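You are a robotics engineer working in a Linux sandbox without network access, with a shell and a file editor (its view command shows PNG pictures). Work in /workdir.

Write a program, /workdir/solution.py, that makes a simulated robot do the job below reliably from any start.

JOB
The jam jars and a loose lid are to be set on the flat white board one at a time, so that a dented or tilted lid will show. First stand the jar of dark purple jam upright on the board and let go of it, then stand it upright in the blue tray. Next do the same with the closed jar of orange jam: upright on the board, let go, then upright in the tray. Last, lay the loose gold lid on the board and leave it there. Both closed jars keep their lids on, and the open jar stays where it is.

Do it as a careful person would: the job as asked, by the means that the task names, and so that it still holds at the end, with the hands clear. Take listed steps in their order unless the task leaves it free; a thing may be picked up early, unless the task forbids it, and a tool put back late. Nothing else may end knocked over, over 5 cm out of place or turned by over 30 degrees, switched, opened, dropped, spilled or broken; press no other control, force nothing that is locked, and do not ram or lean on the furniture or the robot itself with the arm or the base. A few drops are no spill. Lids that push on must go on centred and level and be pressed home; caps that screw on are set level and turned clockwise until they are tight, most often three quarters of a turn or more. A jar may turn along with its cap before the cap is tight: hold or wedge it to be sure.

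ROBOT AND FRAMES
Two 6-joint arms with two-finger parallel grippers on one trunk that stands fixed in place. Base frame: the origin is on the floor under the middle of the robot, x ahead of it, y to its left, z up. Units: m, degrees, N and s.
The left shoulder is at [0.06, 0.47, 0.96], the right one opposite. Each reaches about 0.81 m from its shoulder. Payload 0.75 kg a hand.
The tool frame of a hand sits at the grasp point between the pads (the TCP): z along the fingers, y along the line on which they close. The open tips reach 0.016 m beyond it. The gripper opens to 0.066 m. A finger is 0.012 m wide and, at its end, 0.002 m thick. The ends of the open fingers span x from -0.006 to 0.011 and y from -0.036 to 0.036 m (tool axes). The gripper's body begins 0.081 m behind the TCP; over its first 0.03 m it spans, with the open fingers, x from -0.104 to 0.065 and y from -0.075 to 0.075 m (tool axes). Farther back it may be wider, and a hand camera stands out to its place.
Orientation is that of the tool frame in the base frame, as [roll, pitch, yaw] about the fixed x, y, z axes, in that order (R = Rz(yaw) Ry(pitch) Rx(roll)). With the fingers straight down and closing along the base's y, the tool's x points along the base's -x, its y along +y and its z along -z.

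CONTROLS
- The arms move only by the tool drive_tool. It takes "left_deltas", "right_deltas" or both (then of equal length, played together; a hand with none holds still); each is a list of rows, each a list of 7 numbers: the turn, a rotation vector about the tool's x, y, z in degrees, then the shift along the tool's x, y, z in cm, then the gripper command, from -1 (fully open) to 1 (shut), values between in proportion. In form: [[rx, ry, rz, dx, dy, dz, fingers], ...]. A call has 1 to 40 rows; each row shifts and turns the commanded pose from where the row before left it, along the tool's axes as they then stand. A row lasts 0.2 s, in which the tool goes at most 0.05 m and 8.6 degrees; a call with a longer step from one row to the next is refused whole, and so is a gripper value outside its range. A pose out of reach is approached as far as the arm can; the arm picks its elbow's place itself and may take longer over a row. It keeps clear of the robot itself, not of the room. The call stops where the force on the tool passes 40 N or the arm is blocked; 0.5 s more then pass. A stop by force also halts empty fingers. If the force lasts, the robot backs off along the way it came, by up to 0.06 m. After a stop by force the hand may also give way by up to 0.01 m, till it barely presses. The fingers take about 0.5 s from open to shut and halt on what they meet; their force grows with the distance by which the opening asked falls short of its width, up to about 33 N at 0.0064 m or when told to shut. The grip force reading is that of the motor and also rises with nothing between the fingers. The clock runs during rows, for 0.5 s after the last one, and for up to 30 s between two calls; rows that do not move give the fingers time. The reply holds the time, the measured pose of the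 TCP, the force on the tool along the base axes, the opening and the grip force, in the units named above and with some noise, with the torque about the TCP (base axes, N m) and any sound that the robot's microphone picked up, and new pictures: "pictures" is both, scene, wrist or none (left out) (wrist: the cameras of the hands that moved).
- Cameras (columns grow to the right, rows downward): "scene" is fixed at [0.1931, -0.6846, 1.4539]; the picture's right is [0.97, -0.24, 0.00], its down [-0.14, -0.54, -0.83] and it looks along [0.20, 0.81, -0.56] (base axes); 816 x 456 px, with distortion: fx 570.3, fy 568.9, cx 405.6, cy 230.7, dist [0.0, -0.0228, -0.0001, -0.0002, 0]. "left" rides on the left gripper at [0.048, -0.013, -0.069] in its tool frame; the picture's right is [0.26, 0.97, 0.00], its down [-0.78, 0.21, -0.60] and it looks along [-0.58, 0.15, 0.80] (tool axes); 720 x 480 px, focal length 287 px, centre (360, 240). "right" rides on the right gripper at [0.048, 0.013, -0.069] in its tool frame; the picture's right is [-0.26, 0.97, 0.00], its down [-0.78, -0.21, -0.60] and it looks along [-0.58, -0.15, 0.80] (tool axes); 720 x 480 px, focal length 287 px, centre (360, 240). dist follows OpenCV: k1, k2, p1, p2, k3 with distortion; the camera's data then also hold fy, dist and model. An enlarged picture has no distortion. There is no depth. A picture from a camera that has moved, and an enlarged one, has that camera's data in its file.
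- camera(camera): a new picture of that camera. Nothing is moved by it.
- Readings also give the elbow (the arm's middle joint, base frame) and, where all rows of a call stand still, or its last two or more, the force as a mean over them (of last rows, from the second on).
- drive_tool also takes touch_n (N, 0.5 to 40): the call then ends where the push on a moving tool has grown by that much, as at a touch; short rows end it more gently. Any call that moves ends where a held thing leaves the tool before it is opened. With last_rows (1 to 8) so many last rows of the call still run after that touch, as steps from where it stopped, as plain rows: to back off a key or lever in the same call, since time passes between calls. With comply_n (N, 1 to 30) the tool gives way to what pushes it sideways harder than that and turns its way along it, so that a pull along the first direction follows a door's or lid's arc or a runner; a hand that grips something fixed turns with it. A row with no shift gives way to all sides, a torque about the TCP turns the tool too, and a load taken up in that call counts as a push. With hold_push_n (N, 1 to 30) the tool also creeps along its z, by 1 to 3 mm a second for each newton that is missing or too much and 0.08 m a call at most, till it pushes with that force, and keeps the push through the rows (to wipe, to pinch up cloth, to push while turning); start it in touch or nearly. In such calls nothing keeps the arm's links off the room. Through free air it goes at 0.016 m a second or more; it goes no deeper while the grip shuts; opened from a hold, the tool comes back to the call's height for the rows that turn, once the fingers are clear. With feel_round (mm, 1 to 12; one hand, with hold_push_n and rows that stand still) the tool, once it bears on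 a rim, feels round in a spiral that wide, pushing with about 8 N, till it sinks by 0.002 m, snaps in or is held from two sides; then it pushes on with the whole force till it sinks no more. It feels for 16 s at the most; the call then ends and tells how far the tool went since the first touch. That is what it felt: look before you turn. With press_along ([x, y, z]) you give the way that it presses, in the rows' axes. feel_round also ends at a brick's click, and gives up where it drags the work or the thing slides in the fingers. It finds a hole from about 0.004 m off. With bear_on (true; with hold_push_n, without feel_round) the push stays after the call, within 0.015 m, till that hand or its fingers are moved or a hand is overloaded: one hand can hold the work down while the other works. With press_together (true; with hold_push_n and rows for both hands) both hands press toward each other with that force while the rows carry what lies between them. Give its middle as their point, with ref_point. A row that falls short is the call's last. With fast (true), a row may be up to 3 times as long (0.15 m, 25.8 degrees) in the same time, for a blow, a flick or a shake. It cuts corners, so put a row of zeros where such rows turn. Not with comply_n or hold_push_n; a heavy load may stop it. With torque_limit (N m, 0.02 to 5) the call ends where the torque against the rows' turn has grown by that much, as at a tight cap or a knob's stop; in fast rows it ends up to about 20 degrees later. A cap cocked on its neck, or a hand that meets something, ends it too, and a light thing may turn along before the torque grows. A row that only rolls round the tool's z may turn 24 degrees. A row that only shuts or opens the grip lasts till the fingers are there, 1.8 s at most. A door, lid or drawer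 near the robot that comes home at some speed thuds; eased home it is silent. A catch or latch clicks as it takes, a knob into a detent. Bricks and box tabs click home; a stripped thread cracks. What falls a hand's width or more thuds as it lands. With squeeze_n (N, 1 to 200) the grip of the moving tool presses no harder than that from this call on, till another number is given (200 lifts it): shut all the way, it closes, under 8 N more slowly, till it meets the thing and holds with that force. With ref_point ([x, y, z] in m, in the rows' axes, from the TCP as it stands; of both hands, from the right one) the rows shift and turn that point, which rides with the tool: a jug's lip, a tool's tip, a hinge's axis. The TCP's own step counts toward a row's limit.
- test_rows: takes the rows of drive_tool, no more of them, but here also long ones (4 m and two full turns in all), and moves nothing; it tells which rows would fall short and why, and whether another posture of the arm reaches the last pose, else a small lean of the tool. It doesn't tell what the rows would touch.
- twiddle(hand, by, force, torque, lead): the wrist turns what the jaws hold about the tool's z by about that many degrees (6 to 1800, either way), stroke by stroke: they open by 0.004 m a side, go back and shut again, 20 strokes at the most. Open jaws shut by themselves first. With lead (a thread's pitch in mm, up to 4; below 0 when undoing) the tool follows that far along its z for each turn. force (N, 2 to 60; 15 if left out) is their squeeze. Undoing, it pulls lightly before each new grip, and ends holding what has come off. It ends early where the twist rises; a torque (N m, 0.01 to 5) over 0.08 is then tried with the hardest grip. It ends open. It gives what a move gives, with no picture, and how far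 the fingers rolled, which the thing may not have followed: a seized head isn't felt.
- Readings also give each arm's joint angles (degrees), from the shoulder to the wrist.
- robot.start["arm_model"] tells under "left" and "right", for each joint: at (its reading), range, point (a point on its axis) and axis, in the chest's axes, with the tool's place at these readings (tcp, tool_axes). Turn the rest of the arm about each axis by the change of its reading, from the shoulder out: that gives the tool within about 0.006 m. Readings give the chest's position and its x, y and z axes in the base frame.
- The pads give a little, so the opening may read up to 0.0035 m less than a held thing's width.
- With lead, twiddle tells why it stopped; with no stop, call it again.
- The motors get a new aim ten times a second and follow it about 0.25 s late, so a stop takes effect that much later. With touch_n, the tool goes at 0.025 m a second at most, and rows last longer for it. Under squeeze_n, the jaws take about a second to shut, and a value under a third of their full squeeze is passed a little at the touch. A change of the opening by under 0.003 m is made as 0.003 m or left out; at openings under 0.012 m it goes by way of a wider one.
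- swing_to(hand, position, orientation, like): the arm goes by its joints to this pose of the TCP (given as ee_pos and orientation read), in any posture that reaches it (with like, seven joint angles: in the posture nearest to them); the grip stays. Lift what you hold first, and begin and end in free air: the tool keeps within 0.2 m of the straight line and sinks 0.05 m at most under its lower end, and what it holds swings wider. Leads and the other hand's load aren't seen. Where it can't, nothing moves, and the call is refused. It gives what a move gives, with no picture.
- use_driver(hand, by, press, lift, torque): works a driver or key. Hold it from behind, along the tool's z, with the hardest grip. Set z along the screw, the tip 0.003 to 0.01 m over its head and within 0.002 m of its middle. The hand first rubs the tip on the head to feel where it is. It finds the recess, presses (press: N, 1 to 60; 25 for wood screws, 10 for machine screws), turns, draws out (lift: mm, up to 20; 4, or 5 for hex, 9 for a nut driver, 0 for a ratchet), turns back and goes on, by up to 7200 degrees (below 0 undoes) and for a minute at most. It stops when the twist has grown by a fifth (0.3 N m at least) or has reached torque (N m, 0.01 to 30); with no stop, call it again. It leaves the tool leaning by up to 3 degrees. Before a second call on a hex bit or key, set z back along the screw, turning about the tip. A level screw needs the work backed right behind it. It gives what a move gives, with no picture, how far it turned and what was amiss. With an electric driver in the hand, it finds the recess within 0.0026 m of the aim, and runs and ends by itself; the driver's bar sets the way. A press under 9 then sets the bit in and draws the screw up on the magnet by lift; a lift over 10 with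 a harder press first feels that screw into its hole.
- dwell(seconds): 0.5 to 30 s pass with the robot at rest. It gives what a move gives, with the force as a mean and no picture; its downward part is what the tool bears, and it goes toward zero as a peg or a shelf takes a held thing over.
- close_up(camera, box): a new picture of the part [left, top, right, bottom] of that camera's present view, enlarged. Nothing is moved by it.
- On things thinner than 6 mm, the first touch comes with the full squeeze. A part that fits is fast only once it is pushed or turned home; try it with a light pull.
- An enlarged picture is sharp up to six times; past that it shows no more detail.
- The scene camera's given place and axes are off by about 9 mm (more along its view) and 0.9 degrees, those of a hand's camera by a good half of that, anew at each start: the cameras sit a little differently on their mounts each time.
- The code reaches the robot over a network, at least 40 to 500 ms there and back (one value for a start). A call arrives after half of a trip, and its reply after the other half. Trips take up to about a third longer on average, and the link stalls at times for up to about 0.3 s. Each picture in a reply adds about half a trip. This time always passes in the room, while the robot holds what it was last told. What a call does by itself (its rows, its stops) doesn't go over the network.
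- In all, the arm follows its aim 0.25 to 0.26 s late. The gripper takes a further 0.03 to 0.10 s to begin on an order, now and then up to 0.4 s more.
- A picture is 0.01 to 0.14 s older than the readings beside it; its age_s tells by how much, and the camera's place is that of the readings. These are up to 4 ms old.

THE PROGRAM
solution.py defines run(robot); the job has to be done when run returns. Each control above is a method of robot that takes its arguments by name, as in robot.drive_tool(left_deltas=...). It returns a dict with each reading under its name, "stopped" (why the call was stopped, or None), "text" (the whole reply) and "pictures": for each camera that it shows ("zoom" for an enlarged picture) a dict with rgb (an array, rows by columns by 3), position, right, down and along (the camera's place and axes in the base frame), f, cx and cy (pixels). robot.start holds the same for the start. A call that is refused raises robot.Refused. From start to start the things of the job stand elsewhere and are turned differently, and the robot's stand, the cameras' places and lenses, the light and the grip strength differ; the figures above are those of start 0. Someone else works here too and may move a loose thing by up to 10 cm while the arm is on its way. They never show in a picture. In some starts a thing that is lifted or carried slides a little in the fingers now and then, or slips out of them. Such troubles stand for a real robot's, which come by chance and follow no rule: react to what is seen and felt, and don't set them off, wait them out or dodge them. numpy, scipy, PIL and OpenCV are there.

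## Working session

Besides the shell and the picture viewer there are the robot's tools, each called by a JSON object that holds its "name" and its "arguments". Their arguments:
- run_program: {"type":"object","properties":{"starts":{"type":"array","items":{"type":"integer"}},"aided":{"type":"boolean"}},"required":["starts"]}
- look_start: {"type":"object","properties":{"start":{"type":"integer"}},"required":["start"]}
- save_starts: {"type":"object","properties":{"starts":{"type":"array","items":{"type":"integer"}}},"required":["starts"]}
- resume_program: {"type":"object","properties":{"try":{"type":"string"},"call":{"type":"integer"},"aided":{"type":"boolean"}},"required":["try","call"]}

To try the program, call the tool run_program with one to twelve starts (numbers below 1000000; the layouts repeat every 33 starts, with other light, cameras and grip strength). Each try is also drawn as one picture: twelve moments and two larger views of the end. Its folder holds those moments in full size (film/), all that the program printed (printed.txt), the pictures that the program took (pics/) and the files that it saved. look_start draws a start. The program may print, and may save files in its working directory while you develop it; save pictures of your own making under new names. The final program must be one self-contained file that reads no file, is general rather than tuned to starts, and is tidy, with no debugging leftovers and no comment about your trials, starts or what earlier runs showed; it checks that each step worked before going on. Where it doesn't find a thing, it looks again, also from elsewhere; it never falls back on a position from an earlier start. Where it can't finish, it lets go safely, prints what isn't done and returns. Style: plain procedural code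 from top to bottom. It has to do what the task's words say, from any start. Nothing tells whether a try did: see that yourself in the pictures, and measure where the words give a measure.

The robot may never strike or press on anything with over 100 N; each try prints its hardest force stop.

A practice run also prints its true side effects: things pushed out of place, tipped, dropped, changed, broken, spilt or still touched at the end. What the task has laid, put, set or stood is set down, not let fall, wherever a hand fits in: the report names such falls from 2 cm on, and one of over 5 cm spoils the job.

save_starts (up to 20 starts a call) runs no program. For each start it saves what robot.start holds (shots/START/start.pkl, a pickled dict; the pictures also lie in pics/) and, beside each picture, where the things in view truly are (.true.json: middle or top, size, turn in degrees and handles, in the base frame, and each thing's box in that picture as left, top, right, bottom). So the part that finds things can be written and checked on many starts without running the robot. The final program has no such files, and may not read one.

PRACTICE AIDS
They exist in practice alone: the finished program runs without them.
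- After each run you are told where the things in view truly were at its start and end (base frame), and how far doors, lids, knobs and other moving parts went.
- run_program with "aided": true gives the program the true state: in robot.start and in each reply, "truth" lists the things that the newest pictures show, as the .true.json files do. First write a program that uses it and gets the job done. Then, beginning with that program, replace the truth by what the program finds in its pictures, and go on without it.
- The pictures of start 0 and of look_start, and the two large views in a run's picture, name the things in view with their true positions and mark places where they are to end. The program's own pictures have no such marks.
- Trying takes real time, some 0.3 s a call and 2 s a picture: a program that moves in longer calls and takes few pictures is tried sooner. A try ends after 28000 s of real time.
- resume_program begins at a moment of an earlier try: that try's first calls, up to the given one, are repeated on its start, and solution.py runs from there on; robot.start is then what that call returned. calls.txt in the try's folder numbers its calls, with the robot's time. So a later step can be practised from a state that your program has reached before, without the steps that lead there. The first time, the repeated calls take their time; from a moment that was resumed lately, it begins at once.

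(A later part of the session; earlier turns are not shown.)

View /workdir/m.png

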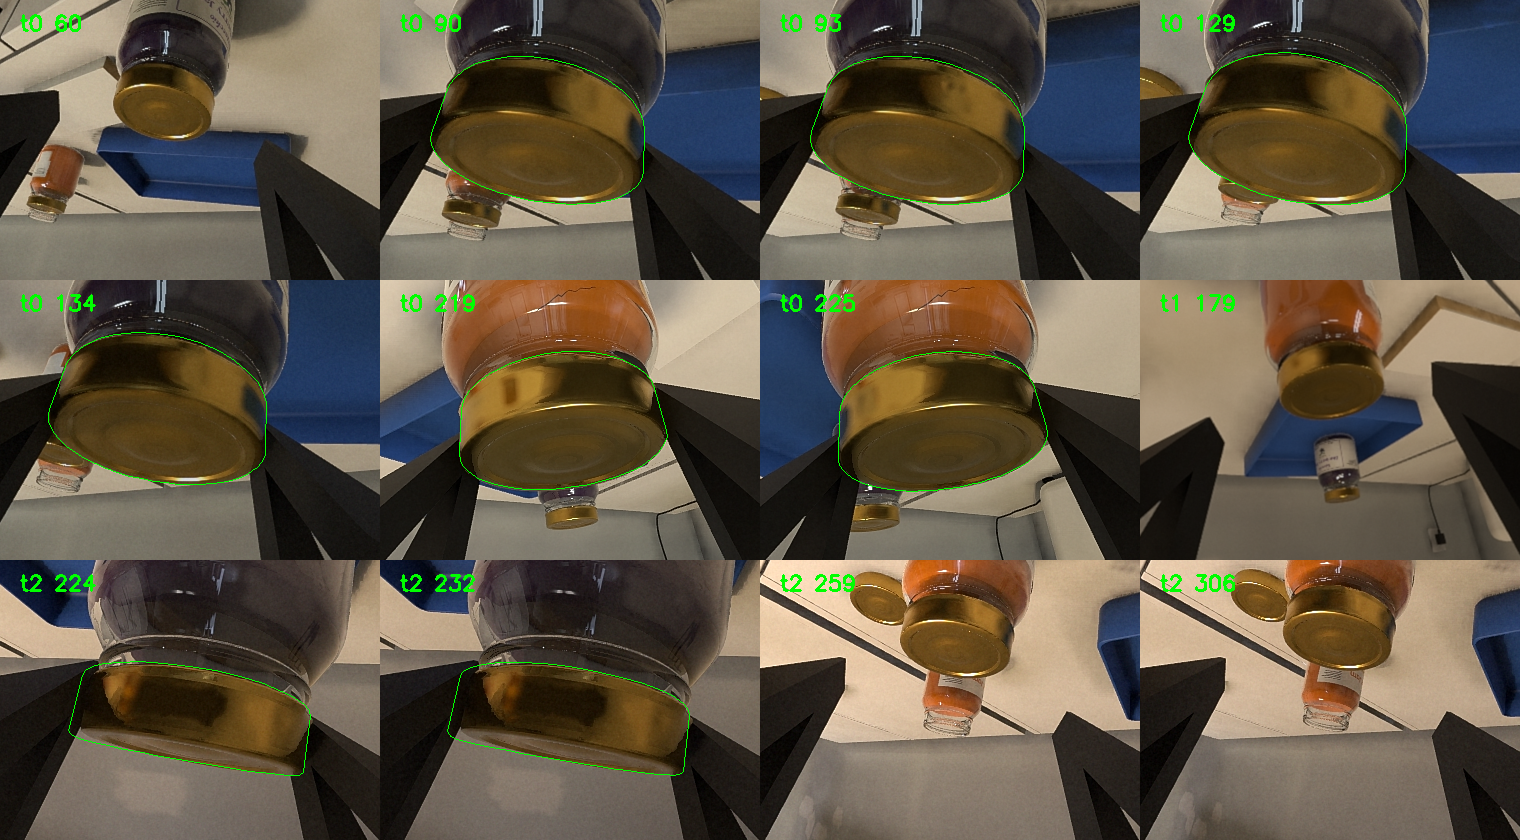

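```bash
cd /workdir && wc -l dev/vision.py dev/act.py dev/harness.py && cat build.sh
```

```text
  440 dev/vision.py
  674 dev/act.py
   56 dev/harness.py
 1170 total
#!/bin/bash
cd /workdir; cat dev/vision.py dev/act.py > solution.py; [ "$1" = dev ] && cat dev/harness.py >> solution.py; python3 -m py_compile solution.py
```

```bash
cd /workdir && cat dev/vision.py
```

```text
import cv2
import numpy as np
from scipy.ndimage import map_coordinates, maximum_filter1d
from scipy.optimize import least_squares
from scipy.spatial.transform import Rotation

COUNTER_Z = 0.839
LID_RADIUS, LID_HEIGHT = 0.0305, 0.014
JAR_RADIUS, JAR_LID_Z = 0.036, 0.100
BOARD_SIZE = np.array([0.144, 0.083, 0.016])
TRAY_SIZE = np.array([0.200, 0.260, 0.040])
FINGER_TIP = np.array([[13.8, 45.4, -8.8], [9.1, 33.4, 16.2], [-1.0, 33.1, 15.6], [-9.9, 35.5, -9.4]]) / 1000
OPEN_GAP = 0.066
NEAR = 0.135
UP = np.array([0.0, 0.0, 1.0])


def turn(vector):
    return Rotation.from_rotvec(vector).as_matrix()


def tool_pose(reading, hand):
    axes = Rotation.from_euler("xyz", reading[hand + "_orientation"], degrees=True).as_matrix()
    return np.array(reading[hand + "_ee_pos"], float), axes


def make_view(picture, reading, hand, mount):
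    rgb = picture["rgb"].astype(np.float32)
    sample = rgb[: rgb.shape[0] // 2 : 3, ::3].reshape(-1, 3)
    pale = sample[(sample.max(1) < 250) & (sample.min(1) > 0.5 * sample.max(1))]
    if len(pale) < 50:
        pale = sample
    white = np.median(pale[pale.sum(1) >= np.percentile(pale.sum(1), 60)], axis=0) + 1
    tcp, tool = tool_pose(reading, hand)
    u, _, vt = np.linalg.svd(np.array([picture["right"], picture["down"], picture["along"]], float))
    return {"colour": rgb / white, "position": np.array(picture["position"]) + tool @ mount, "axes": u @ vt,
            "f": picture["f"], "centre": np.array([picture["cx"], picture["cy"]]),
            "tcp": tcp, "tool": tool, "gap": reading[hand + "_finger_gap"]}


def project(view, points):
    local = (points - view["position"]) @ view["axes"].T
    return view["f"] * local[..., :2] / np.maximum(local[..., 2:], 0.005) + view["centre"]


def rays(view, pixels):
    flat = (np.asarray(pixels, float) - view["centre"]) / view["f"]
    return np.concatenate([flat, np.ones(flat.shape[:-1] + (1,))], axis=-1) @ view["axes"]


def on_level(view, pixels, z):
    direction = rays(view, pixels)
    return view["position"] + direction * (z - view["position"][2]) / np.minimum(direction[..., 2:], -0.02)


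def sample(image, pixels):
    return map_coordinates(image, [pixels[..., 1] - 0.5, pixels[..., 0] - 0.5], order=1, mode="nearest")


def finger_outlines(view):
    """Pixels of both fingertips' outlines: along one edge, across the end and back along the other edge."""
    tip = FINGER_TIP + [0, (view["gap"] - OPEN_GAP) / 2, 0]
    return [project(view, view["tcp"] + (tip * [1, side, 1]) @ view["tool"].T) for side in (-1, 1)]


def free_pixels(view, margin=4):
    """Where the picture shows the room, and not the fingers or its own border."""
    free = np.zeros(view["colour"].shape[:2], np.uint8)
    free[2:-2, 2:-2] = 1
    for a2, a, b, b2 in finger_outlines(view):
        outline = np.int32([a + 12 * (a2 - a), a, b, b + 12 * (b2 - b)])
        cv2.fillPoly(free, [outline], 0)
        cv2.polylines(free, [outline], True, 0, 2 * margin)
    return free


def hue_saturation_value(view, blur=0.9):
    smooth = cv2.GaussianBlur(view["colour"], (0, 0), blur)
    r, g, b = smooth[..., 0], smooth[..., 1], smooth[..., 2]
    value = smooth.max(2)
    return np.degrees(np.arctan2(np.sqrt(3) * (g - b), 2 * r - g - b)), (value - smooth.min(2)) / (value + 0.04), value


def colour_masks(view):
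    hue, saturation, value = hue_saturation_value(view)
    free = free_pixels(view, 1) > 0
    masks = {"gold": (hue > 33) & (hue < 62) & (saturation > 0.33),
             "orange": (hue > 5) & (hue <= 33) & (saturation > 0.42),
             "blue": (hue > -160) & (hue < -125) & (saturation > 0.35),
             "purple": (hue > -125) & (hue < -20) & (saturation > 0.12) & (value < 0.6)}
    return {name: (mask & free).astype(np.uint8) for name, mask in masks.items()}


def goldness(view, near):
    """How much each pixel looks like a gold lid, from 0 to 1. The top of a near lid may mirror grey, and is filled in."""
    hue, saturation, _ = hue_saturation_value(view, 1.5 if near else 0.9)
    gold = np.interp(hue, (29, 37, 60, 75), (0, 1, 1, 0)) * np.interp(saturation, (0.14, 0.42), (0, 1))
    return cv2.morphologyEx(gold, cv2.MORPH_CLOSE, np.ones((25, 1))) if near else gold


def edge_samples(corners, counts):
    """Points along a polyline, and their unit normals that point away from its middle."""
    points, normals = [], []
    for a, b, count in zip(corners[:-1], corners[1:], counts):
        normal = np.array([b[1] - a[1], a[0] - b[0]]) / (np.linalg.norm(b - a) + 1e-9)
        normal *= np.sign(normal @ ((a + b) / 2 - corners.mean(0)))
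        points.append(a + np.linspace(0.12, 0.88, count)[:, None] * (b - a))
        normals.append(np.tile(normal, (count, 1)))
    return np.concatenate(points), np.concatenate(normals)


def calibrate_mount(views):
    """Shift of a camera on its mount (tool axes), from where its own fingertips show; and the share of them seen."""
    view = views[0]
    bright = np.max([v["colour"].mean(2) for v in views], axis=0)
    bright = cv2.GaussianBlur(bright, (0, 0), 1.0)

    def outline(shift):
        shifted = dict(view, position=view["position"] + view["tool"] @ shift)
        parts = [edge_samples(corners, (12, 12, 12)) for corners in finger_outlines(shifted)]
        return np.concatenate([p[0] for p in parts]), np.concatenate([p[1] for p in parts])

    grid = np.mgrid[-48:49:2, -48:49:2].reshape(2, -1).T[:, None]
    logarithm = np.log(cv2.GaussianBlur(bright, (0, 0), 1.5) + 0.05)
    best = (-np.inf, None, None)
    for depth in np.arange(-0.014, 0.0141, 0.002):
        shift = depth * view["tool"].T @ view["axes"][2]
        points, normals = outline(shift)
        step = sample(logarithm, points + grid + 3 * normals) - sample(logarithm, points + grid - 3 * normals)
        score = np.clip(step, -0.5, 0.8).mean(1)
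        if score.max() > best[0]:
            best = (score.max(), shift, points + grid[score.argmax()])
    shift = least_squares(lambda s: (outline(s)[0] - best[2]).ravel(), best[1], x_scale=1e-3).x
    for reach in (5, 3, 2):
        points, normals = outline(shift)
        offsets = np.arange(-reach, reach + 0.1, 0.25)
        line = points[:, None] + offsets[:, None] * normals[:, None]
        rise = sample(bright, line + normals[:, None] / 2) - sample(bright, line - normals[:, None] / 2)
        weight = np.maximum(rise - 0.6 * rise.max(1, keepdims=True), 0) + 1e-9
        found = points + normals * ((weight @ offsets) / weight.sum(1))[:, None]
        clear = rise.max(1) > 0.03
        fit = least_squares(lambda s: np.r_[clear * np.sum((outline(s)[0] - found) * normals, 1), s], shift,
                            x_scale=1e-3, loss="cauchy", f_scale=0.7)
        shift = fit.x
    return shift, np.mean(clear & (np.abs(fit.fun[:-3]) < 1.5))


def ring(radius, z, count=40):
    angle = np.arange(count) * 2 * np.pi / count
    return np.stack([radius * np.cos(angle), radius * np.sin(angle), np.full(count, z)], 1)


def rectangle(size, z, radius=0.0):
    """Corners of a level rectangle about the origin, in order round it; with a radius they are rounded."""
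    signs = np.array([[1, 1], [-1, 1], [-1, -1], [1, -1]])
    corners = signs * (np.asarray(size[:2]) / 2 - radius)
    if radius:
        corners = (corners[:, None] + ring(radius, 0, 12)[:, :2]).reshape(-1, 2)
    return np.c_[corners, np.full(len(corners), z)]


LID_SHAPE = np.r_[ring(0.0294, -0.007), ring(0.0294, 0.0063), ring(0.0287, 0.007)]
TRAY_SHAPE = np.r_[rectangle(TRAY_SIZE, TRAY_SIZE[2], 0.012), rectangle(TRAY_SIZE - 0.008, 0.0, 0.012)]


def beyond_outline(pixels, shape_pixels):
    """How far pixels lie outside the convex outline of a projected shape (below 0: inside)."""
    hull = shape_pixels[cv2.convexHull(shape_pixels.astype(np.float32), returnPoints=False)[:, 0]]
    side = np.roll(hull, -1, 0) - hull
    normal = np.c_[side[:, 1], -side[:, 0]] / (np.linalg.norm(side, axis=1, keepdims=True) + 1e-9)
    return (pixels @ normal.T - np.sum(normal * hull, 1)).max(1)


def blob_outlines(view, mask, least_area, trim=3):
    """For each patch of a mask: its area and those points of its border that no finger hides."""
    mask = cv2.morphologyEx(mask, cv2.MORPH_OPEN, cv2.getStructuringElement(cv2.MORPH_ELLIPSE, (trim, trim)))
    free = free_pixels(view)
    for contour in cv2.findContours(mask, cv2.RETR_EXTERNAL, cv2.CHAIN_APPROX_NONE)[0]:
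        border = contour[:, 0]
        border = border[free[border[:, 1], border[:, 0]] > 0]
        if cv2.contourArea(contour) >= least_area and len(border) >= 20:
            yield contour[:, 0] + 0.5, border[:: 1 + len(border) // 150] + 0.5


def lid_guesses(view, golds, free):
    """Places, best first, at which a level lid would cover a gold patch that has little gold round it."""
    circle = ring(0.0294, 0, 16)
    found = []
    for distance in 0.055 * 1.1 ** np.arange(29):
        gold, stride = golds[distance < NEAR], max(2, int(view["f"] * LID_RADIUS / distance / 7))
        pixels = np.argwhere((gold * free)[::stride, ::stride] > 0.5)[:, ::-1] * stride + 0.5
        sight = rays(view, pixels)
        centres = view["position"] + distance * sight / np.linalg.norm(sight, axis=1, keepdims=True)
        likely = (np.abs(centres[:, 2] - COUNTER_Z - 0.1) < 0.15) & (centres[:, 0] > 0.15)
        pixels, centres, sight = pixels[likely, None], centres[likely], sight[likely]
        rim = centres[:, None] + circle + np.sign(sight @ circle.T)[..., None] * UP * LID_HEIGHT / 2
        spokes = project(view, rim) - pixels
        inner, outer = (pixels + share * spokes for share in (0.8, 1.2))
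        shown = sample(free, inner) * sample(free, outer)
        contrast = (sample(gold, inner) + sample(gold, pixels + 0.4 * spokes)) / 2 - sample(gold, outer)
        score = np.mean(shown * contrast + 0.35 * (1 - shown), axis=1)
        found.append(np.c_[score + 0.3 * (distance < NEAR), pixels[:, 0], centres][score > 0.5])
    found, guesses = np.concatenate(found), []
    while len(found) and len(guesses) < 6:
        guesses.append(found[found[:, 0].argmax(), 3:])
        found = found[beyond_outline(found[:, 1:3], project(view, LID_SHAPE + guesses[-1])) > 1]
    return guesses


def fit_lid(view, gold, free, centre):
    """Fits a lid's outline to the edge of the gold: its middle, its axis, and how much of the outline is borne out."""
    def shape(x):
        return project(view, LID_SHAPE @ turn([x[3], x[4], 0]).T + x[:3])

    x = np.r_[centre, 0, 0]
    for reach in (0.1, 0.05, 0.025):
        hull = cv2.convexHull(shape(x).astype(np.float32))[:, 0]
        hull, size = np.r_[hull, hull[:1]], np.ptp(hull, axis=0).max()
        length = np.r_[0, np.cumsum(np.linalg.norm(np.diff(hull, axis=0), axis=1))]
        points = np.stack([np.interp(np.arange(72) / 72 * length[-1], length, hull[:, k]) for k in (0, 1)], 1)
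        tangent = np.roll(points, -1, 0) - np.roll(points, 1, 0)
        normals = tangent[:, ::-1] * [1, -1] / (np.linalg.norm(tangent, axis=1, keepdims=True) + 1e-9)
        offsets = np.linspace(-1, 1, 41) * max(reach * size, 2.5)
        lines = points[:, None] + offsets[:, None] * normals[:, None]
        step = sum(sample(gold, lines - width * normals[:, None]) - sample(gold, lines + width * normals[:, None])
                   for width in (0.7, 1.5, 1.5 + size / 60)) / 3
        best = (step - 0.15 * np.linspace(-1, 1, 41) ** 2).argmax(1)
        border = lines[np.arange(72), best]
        between_fingers = abs((x[:3] - view["tcp"]) @ view["tool"][:, 1]) < 0.007
        shown = (sample(free, points) * sample(free, border) > 0.5) | between_fingers
        used = shown & (step[np.arange(72), best] > 0.25)
        if used.sum() < 20:
            return None
        fit = least_squares(lambda x: np.r_[beyond_outline(border[used], shape(x)) + 0.5, x[3:] / 0.05], x, max_nfev=15,
                            x_scale=[1e-3] * 3 + [0.03] * 2, loss="cauchy", f_scale=0.5 + reach * size / 8)
        x = fit.x
    good = np.sum(np.abs(fit.fun[:-2]) < 1.3 + size / 100)
    return {"centre": x[:3], "axis": turn([x[3], x[4], 0]) @ UP, "fit": good / shown.sum(), "seen": good / 72}


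def filled(view, points):
    mask = np.zeros(view["colour"].shape[:2], np.uint8)
    hull = cv2.convexHull(np.clip(project(view, points), -3000, 3000).astype(np.float32))
    cv2.fillConvexPoly(mask, np.int32(hull), 1)
    return (mask & free_pixels(view)) > 0


def jam_colour(view, masks, lid_centre):
    """Which jam shows in the jar under a lid, if any."""
    body = np.r_[ring(JAR_RADIUS - 0.003, -JAR_LID_Z + 0.005), ring(JAR_RADIUS - 0.003, -0.02)] + lid_centre
    region = filled(view, body) & ~filled(view, LID_SHAPE * 1.08 + lid_centre)
    if region.sum() < 60:
        return None
    orange, purple = masks["orange"][region].mean(), masks["purple"][region].mean()
    if orange > 0.15 and orange > 2 * purple:
        return "orange"
    return "purple" if purple > 0.06 and purple > 2 * orange else None


def find_lids(view):
    """All gold lids in a view; 'kind' is purple or orange for a lid on a jar, loose for a low one, else None."""
    golds = {near: goldness(view, near) for near in (False, True)}
    free, masks, lids = free_pixels(view, 3).astype(np.float32), colour_masks(view), []
    for guess in lid_guesses(view, golds, free):
        lid = fit_lid(view, golds[np.linalg.norm(guess - view["position"]) < NEAR], free, guess)
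        if lid and lid["fit"] > 0.7 and lid["seen"] > 0.45 and -0.04 < lid["centre"][2] - COUNTER_Z < 0.25:
            lid["kind"] = "loose" if lid["centre"][2] < COUNTER_Z + 0.055 else jam_colour(view, masks, lid["centre"])
            lids.append(lid)
    return lids


def placed(shape, pose):
    """Points of a shape that stands on the counter at (x, y, heading), raised by pose[3] and tipped by pose[4:]."""
    tip = turn([pose[4], pose[5], 0]) if len(pose) > 3 else np.eye(3)
    rise = pose[3] if len(pose) > 3 else 0
    return shape @ (tip @ turn(UP * pose[2])).T + [pose[0], pose[1], COUNTER_Z + rise]


def find_tray(view, slack):
    """Pose of the blue tray; slack says how far (m) the counter may lie off where the view expects it."""
    patches = list(blob_outlines(view, colour_masks(view)["blue"], 400))
    patches = [(c, b) for c, b in patches if 0.25 < on_level(view, c.mean(0), COUNTER_Z + 0.02)[0] < 1.0
               and abs(on_level(view, c.mean(0), COUNTER_Z + 0.02)[1]) < 0.6]
    if not patches:
        return None
    contour, border = (np.concatenate(part) for part in zip(*patches))
    border = border[beyond_outline(border, contour) > -2.5]
    if len(border) < 30:
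        return None
    floor = on_level(view, contour, COUNTER_Z + 0.02)[:, :2]
    middle, _, angle = cv2.minAreaRect(floor.astype(np.float32))

    def misfit(pose):
        outside = beyond_outline(border, project(view, placed(TRAY_SHAPE, pose))) + 0.5
        return np.r_[np.where(outside > 0, 2 * outside, outside), np.array(pose[3:]) * [3, 0.8, 0.8] / slack]

    fits = []
    for heading in np.radians(angle + np.array([0, 90])):
        pose = np.r_[middle, heading, 0, 0, 0]
        for softness in (8, 1):
            fit = least_squares(misfit, pose, x_scale=[1e-3, 1e-3, 0.01, 1e-3, 0.01, 0.01], loss="cauchy",
                                f_scale=softness, max_nfev=25)
            pose = fit.x
        fits.append(fit)
    fit = min(fits, key=lambda f: f.cost)
    good = np.abs(fit.fun[:-3]) < 2.5
    inward = (on_level(view, border[good], COUNTER_Z + 0.02) - [*fit.x[:2], 0]) @ turn(UP * fit.x[2])
    sides = [np.sum((sign * inward[:, k] > TRAY_SIZE[k] / 2 - 0.035) & (np.abs(inward[:, 1 - k]) < TRAY_SIZE[1 - k] / 2 - 0.03))
             for k in (0, 1) for sign in (-1, 1)]
    if good.mean() < 0.65 or sorted(sides)[1] < 4:
        return None
    return {"pose": fit.x, "points": placed(rectangle(TRAY_SIZE, TRAY_SIZE[2]), fit.x), "whole": min(sides) >= 4}


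def shade_and_cover(view):
    """Log brightness, where the view shows pale surfaces, and the picture's grain."""
    shade = np.log(view["colour"] + 0.03).mean(2)
    masks = colour_masks(view)
    dark = cv2.GaussianBlur(view["colour"].max(2), (0, 0), 1) < 0.3
    things = (dark | (masks["gold"] + masks["orange"] + masks["blue"] > 0)).astype(np.uint8)
    things = cv2.dilate(cv2.morphologyEx(things, cv2.MORPH_OPEN, np.ones((13, 13), np.uint8)), np.ones((5, 5), np.uint8))
    pale = free_pixels(view) * (1 - things)
    detail = cv2.GaussianBlur(shade, (0, 0), 1) - cv2.GaussianBlur(shade, (0, 0), 2.5)
    return shade, pale.astype(np.float32), np.percentile(np.abs(detail[pale > 0]), 50) if pale.any() else 1.0


def board_candidates(view, shade, pale, grain, middle, half_width):
    """Poses at which a top view of the counter best shows the four edges of the board round a plain inside."""
    cell = 0.0015
    size = int(2 * (half_width + 0.09) / cell)
    half = np.round(BOARD_SIZE[:2] / 2 / cell).astype(int)
    taps = np.arange(-8, 9)
    kernel = sum(sign * taps * np.exp(-taps ** 2 / (2 * s * s)) / s ** 3 for sign, s in ((1, 1.0), (-1, 2.5))) * 0.9
    intrinsic = np.array([[view["f"], 0, view["centre"][0] - 0.5], [0, view["f"], view["centre"][1] - 0.5], [0, 0, 1]])
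    found = []
    for heading in np.radians(np.arange(0, 180, 3)):
        axes = turn(UP * heading)
        origin = np.r_[middle, COUNTER_Z + BOARD_SIZE[2]] - (axes[:, 0] + axes[:, 1]) * cell * size / 2
        to_picture = intrinsic @ view["axes"] @ np.c_[axes[:, :2] * cell, origin - view["position"]]
        top, shown = (cv2.warpPerspective(image, to_picture, (size, size), flags=cv2.WARP_INVERSE_MAP | cv2.INTER_LINEAR)
                      for image in (shade, pale))
        shown = cv2.erode(shown, np.ones((5, 5), np.uint8))
        sides, clutter = [], 0
        for k in (0, 1):
            order = slice(None, None, 1 - 2 * k)
            step = cv2.sepFilter2D(top, -1, *(kernel, np.ones(13) / 13)[order]) ** 2
            edge = step / (step + (1.2 * grain + 0.002) ** 2)
            clutter = clutter + cv2.blur(edge * shown + 0.35 * (1 - shown), tuple(int(n) for n in 2 * half - 14))
            line = cv2.blur(edge * shown + 0.4 * (1 - shown), (1, int(2 * half[1 - k] - 10))[order])
            line = cv2.dilate(line, np.ones((1, 5)[order], np.uint8))
            sides += [np.roll(line, sign * half[k], 1 - k) for sign in (-1, 1)]
        score = np.mean(sides, 0) + 0.5 * np.min(sides, 0) - 0.8 * clutter
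        score = score[60:-60, 60:-60]
        row, column = np.unravel_index(score.argmax(), score.shape)
        found.append((score.max(), *(origin + axes @ [column + 60, row + 60, 0] * cell)[:2], heading))
    chosen = []
    for _, x, y, heading in sorted(found, reverse=True):
        if all(np.hypot(x - c[0], y - c[1]) > 0.012 or abs(np.sin(heading - c[2])) > 0.2 for c in chosen):
            chosen.append(np.array([x, y, heading, 0, 0, 0]))
    return chosen[:3]


def fit_board(view, shade, pale, grain, pose, slack):
    """Fits the board's top face to the first edges met on the way out from its inside; gives each side's support."""
    along = np.linspace(0.06, 0.94, 60).reshape(5, 12, 1)

    def edges(x, z):
        corners = placed(rectangle(BOARD_SIZE, z), x)
        return project(view, corners[:, None, None] + along * (np.roll(corners, -1, 0) - corners)[:, None, None])

    for reach in (0.010, 0.005, 0.004):
        points = edges(pose, BOARD_SIZE[2])
        side = points[:, -1, -1] - points[:, 0, 0]
        normals = np.c_[side[:, 1], -side[:, 0]] / np.linalg.norm(side, axis=1, keepdims=True)
        normals *= np.sign(np.sum(normals * (points.mean((1, 2)) - points.mean((0, 1, 2))), 1, keepdims=True))
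        span = max(3.0, reach * view["f"] / np.linalg.norm(view["position"] - [*pose[:2], COUNTER_Z]))
        offsets = np.arange(-span - 4, span + 4.1, 0.5)
        lines = points[:, :, :, None] + offsets[:, None] * normals[:, None, None, None]
        profile = sample(cv2.GaussianBlur(shade, (0, 0), 0.7), lines).mean(2)
        step = np.abs((profile[..., 10:-6] - profile[..., 6:-10]) - (profile[..., 16:] - profile[..., :-16]) / 4)
        shown = sample(pale, lines[:, :, :, 4 : len(offsets) // 2 + 2]).min((2, 3)) > 0.5
        peak = step >= maximum_filter1d(step, 7, axis=2)
        peak &= (step > 2.2 * grain + 0.003) & (step > 0.12 * step.max(2, keepdims=True))
        peak[..., [0, -1]] = False
        used = peak.any(2) & shown
        found = points.mean(2) + offsets[8:-8][peak.argmax(2)][..., None] * normals[:, None]

        def misfit(x):
            top, bottom = (np.sum((found - edges(x, z).mean(2)) * normals[:, None], 2) for z in (BOARD_SIZE[2], 0))
            at_bottom = (bottom < top) & (np.abs(bottom) + 1 < np.abs(top))
            return np.r_[(np.where(at_bottom, np.hypot(bottom, 0.7), top) * used).ravel(), x[3:] * [0.7, 0.2, 0.2] / slack]

        fit = least_squares(misfit, pose, x_scale=[1e-3, 1e-3, 0.01, 1e-3, 0.01, 0.01], loss="cauchy", f_scale=0.7, max_nfev=25)
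        pose = fit.x
    good = (used & (np.abs(fit.fun[:20].reshape(4, 5)) < 1.2)).sum(1)
    face = filled(view, placed(rectangle(BOARD_SIZE - 0.008, BOARD_SIZE[2]), pose))
    face = (cv2.erode(face.astype(np.uint8), np.ones((7, 7), np.uint8)) * pale) > 0
    if face.sum() < 700 or abs(pose[3]) > 0.03 or np.abs(pose[4:]).max() > 0.14:
        return None
    detail = cv2.GaussianBlur(shade, (0, 0), 1) - cv2.GaussianBlur(shade, (0, 0), 2.5)
    marked = np.mean(np.abs(detail[face]) > 5 * grain + 0.006)
    if good.sum() < 11 or good.sum() < 0.7 * shown.sum() or np.sort(good)[1] < 2 or marked > 0.04:
        return None
    return {"pose": pose, "points": placed(rectangle(BOARD_SIZE, BOARD_SIZE[2]), pose), "whole": good.min() >= 2,
            "score": good.sum() - 0.5 * shown.sum() - 30 * marked, "good": good, "shown": (shown.sum(1), marked)}


def find_board(view, slack, middle=(0.42, 0.05), half_width=0.25):
    """Pose of the white board, looked for round a place."""
    images = shade_and_cover(view)
    fits = [fit_board(view, *images, pose, slack) for pose in board_candidates(view, *images, middle, half_width)]
    return max((fit for fit in fits if fit), key=lambda fit: fit["score"], default=None)


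def find_open_jar(view, closed_jars):
    """Middle of the mouth of a jar of orange jam that is none of the closed ones."""
    mask = colour_masks(view)["orange"] * (view["colour"][..., 0] > 2.2 * view["colour"][..., 2])
    for centre in closed_jars:
        mask[filled(view, np.r_[ring(0.046, -JAR_LID_Z), ring(0.046, 0.007)] + centre)] = 0
    mask = cv2.morphologyEx(cv2.morphologyEx(mask, cv2.MORPH_OPEN, np.ones((3, 3))), cv2.MORPH_CLOSE, np.ones((11, 11)))
    jam = np.r_[ring(0.033, 0.003), ring(0.033, 0.072), ring(0.026, 0.086)]
    best = None
    for contour, _ in blob_outlines(view, mask, 300):
        corners = cv2.convexHull(contour.astype(np.float32))[:, 0]

        def misfit(place):
            outside = beyond_outline(corners, project(view, placed(jam, [*place, 0])))
            return np.where(outside > 0, outside, 0.3 * outside)

        place = least_squares(misfit, on_level(view, contour.mean(0), COUNTER_Z + 0.045)[:2], x_scale=1e-3, max_nfev=20).x
        region = filled(view, placed(jam, [*place, 0]))
        whole = cv2.contourArea(cv2.convexHull(project(view, placed(jam, [*place, 0])).astype(np.float32)))
        share = mask[region].sum() / whole
        if in_work_area(place) and share > 0.4 and cv2.contourArea(corners) < 1.25 * whole and (not best or share > best[0]):
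            best = (share, np.r_[place, COUNTER_Z + JAR_LID_Z])


def in_work_area(place):
    return 0.2 < place[0] < 0.85 and abs(place[1]) < 0.5
```

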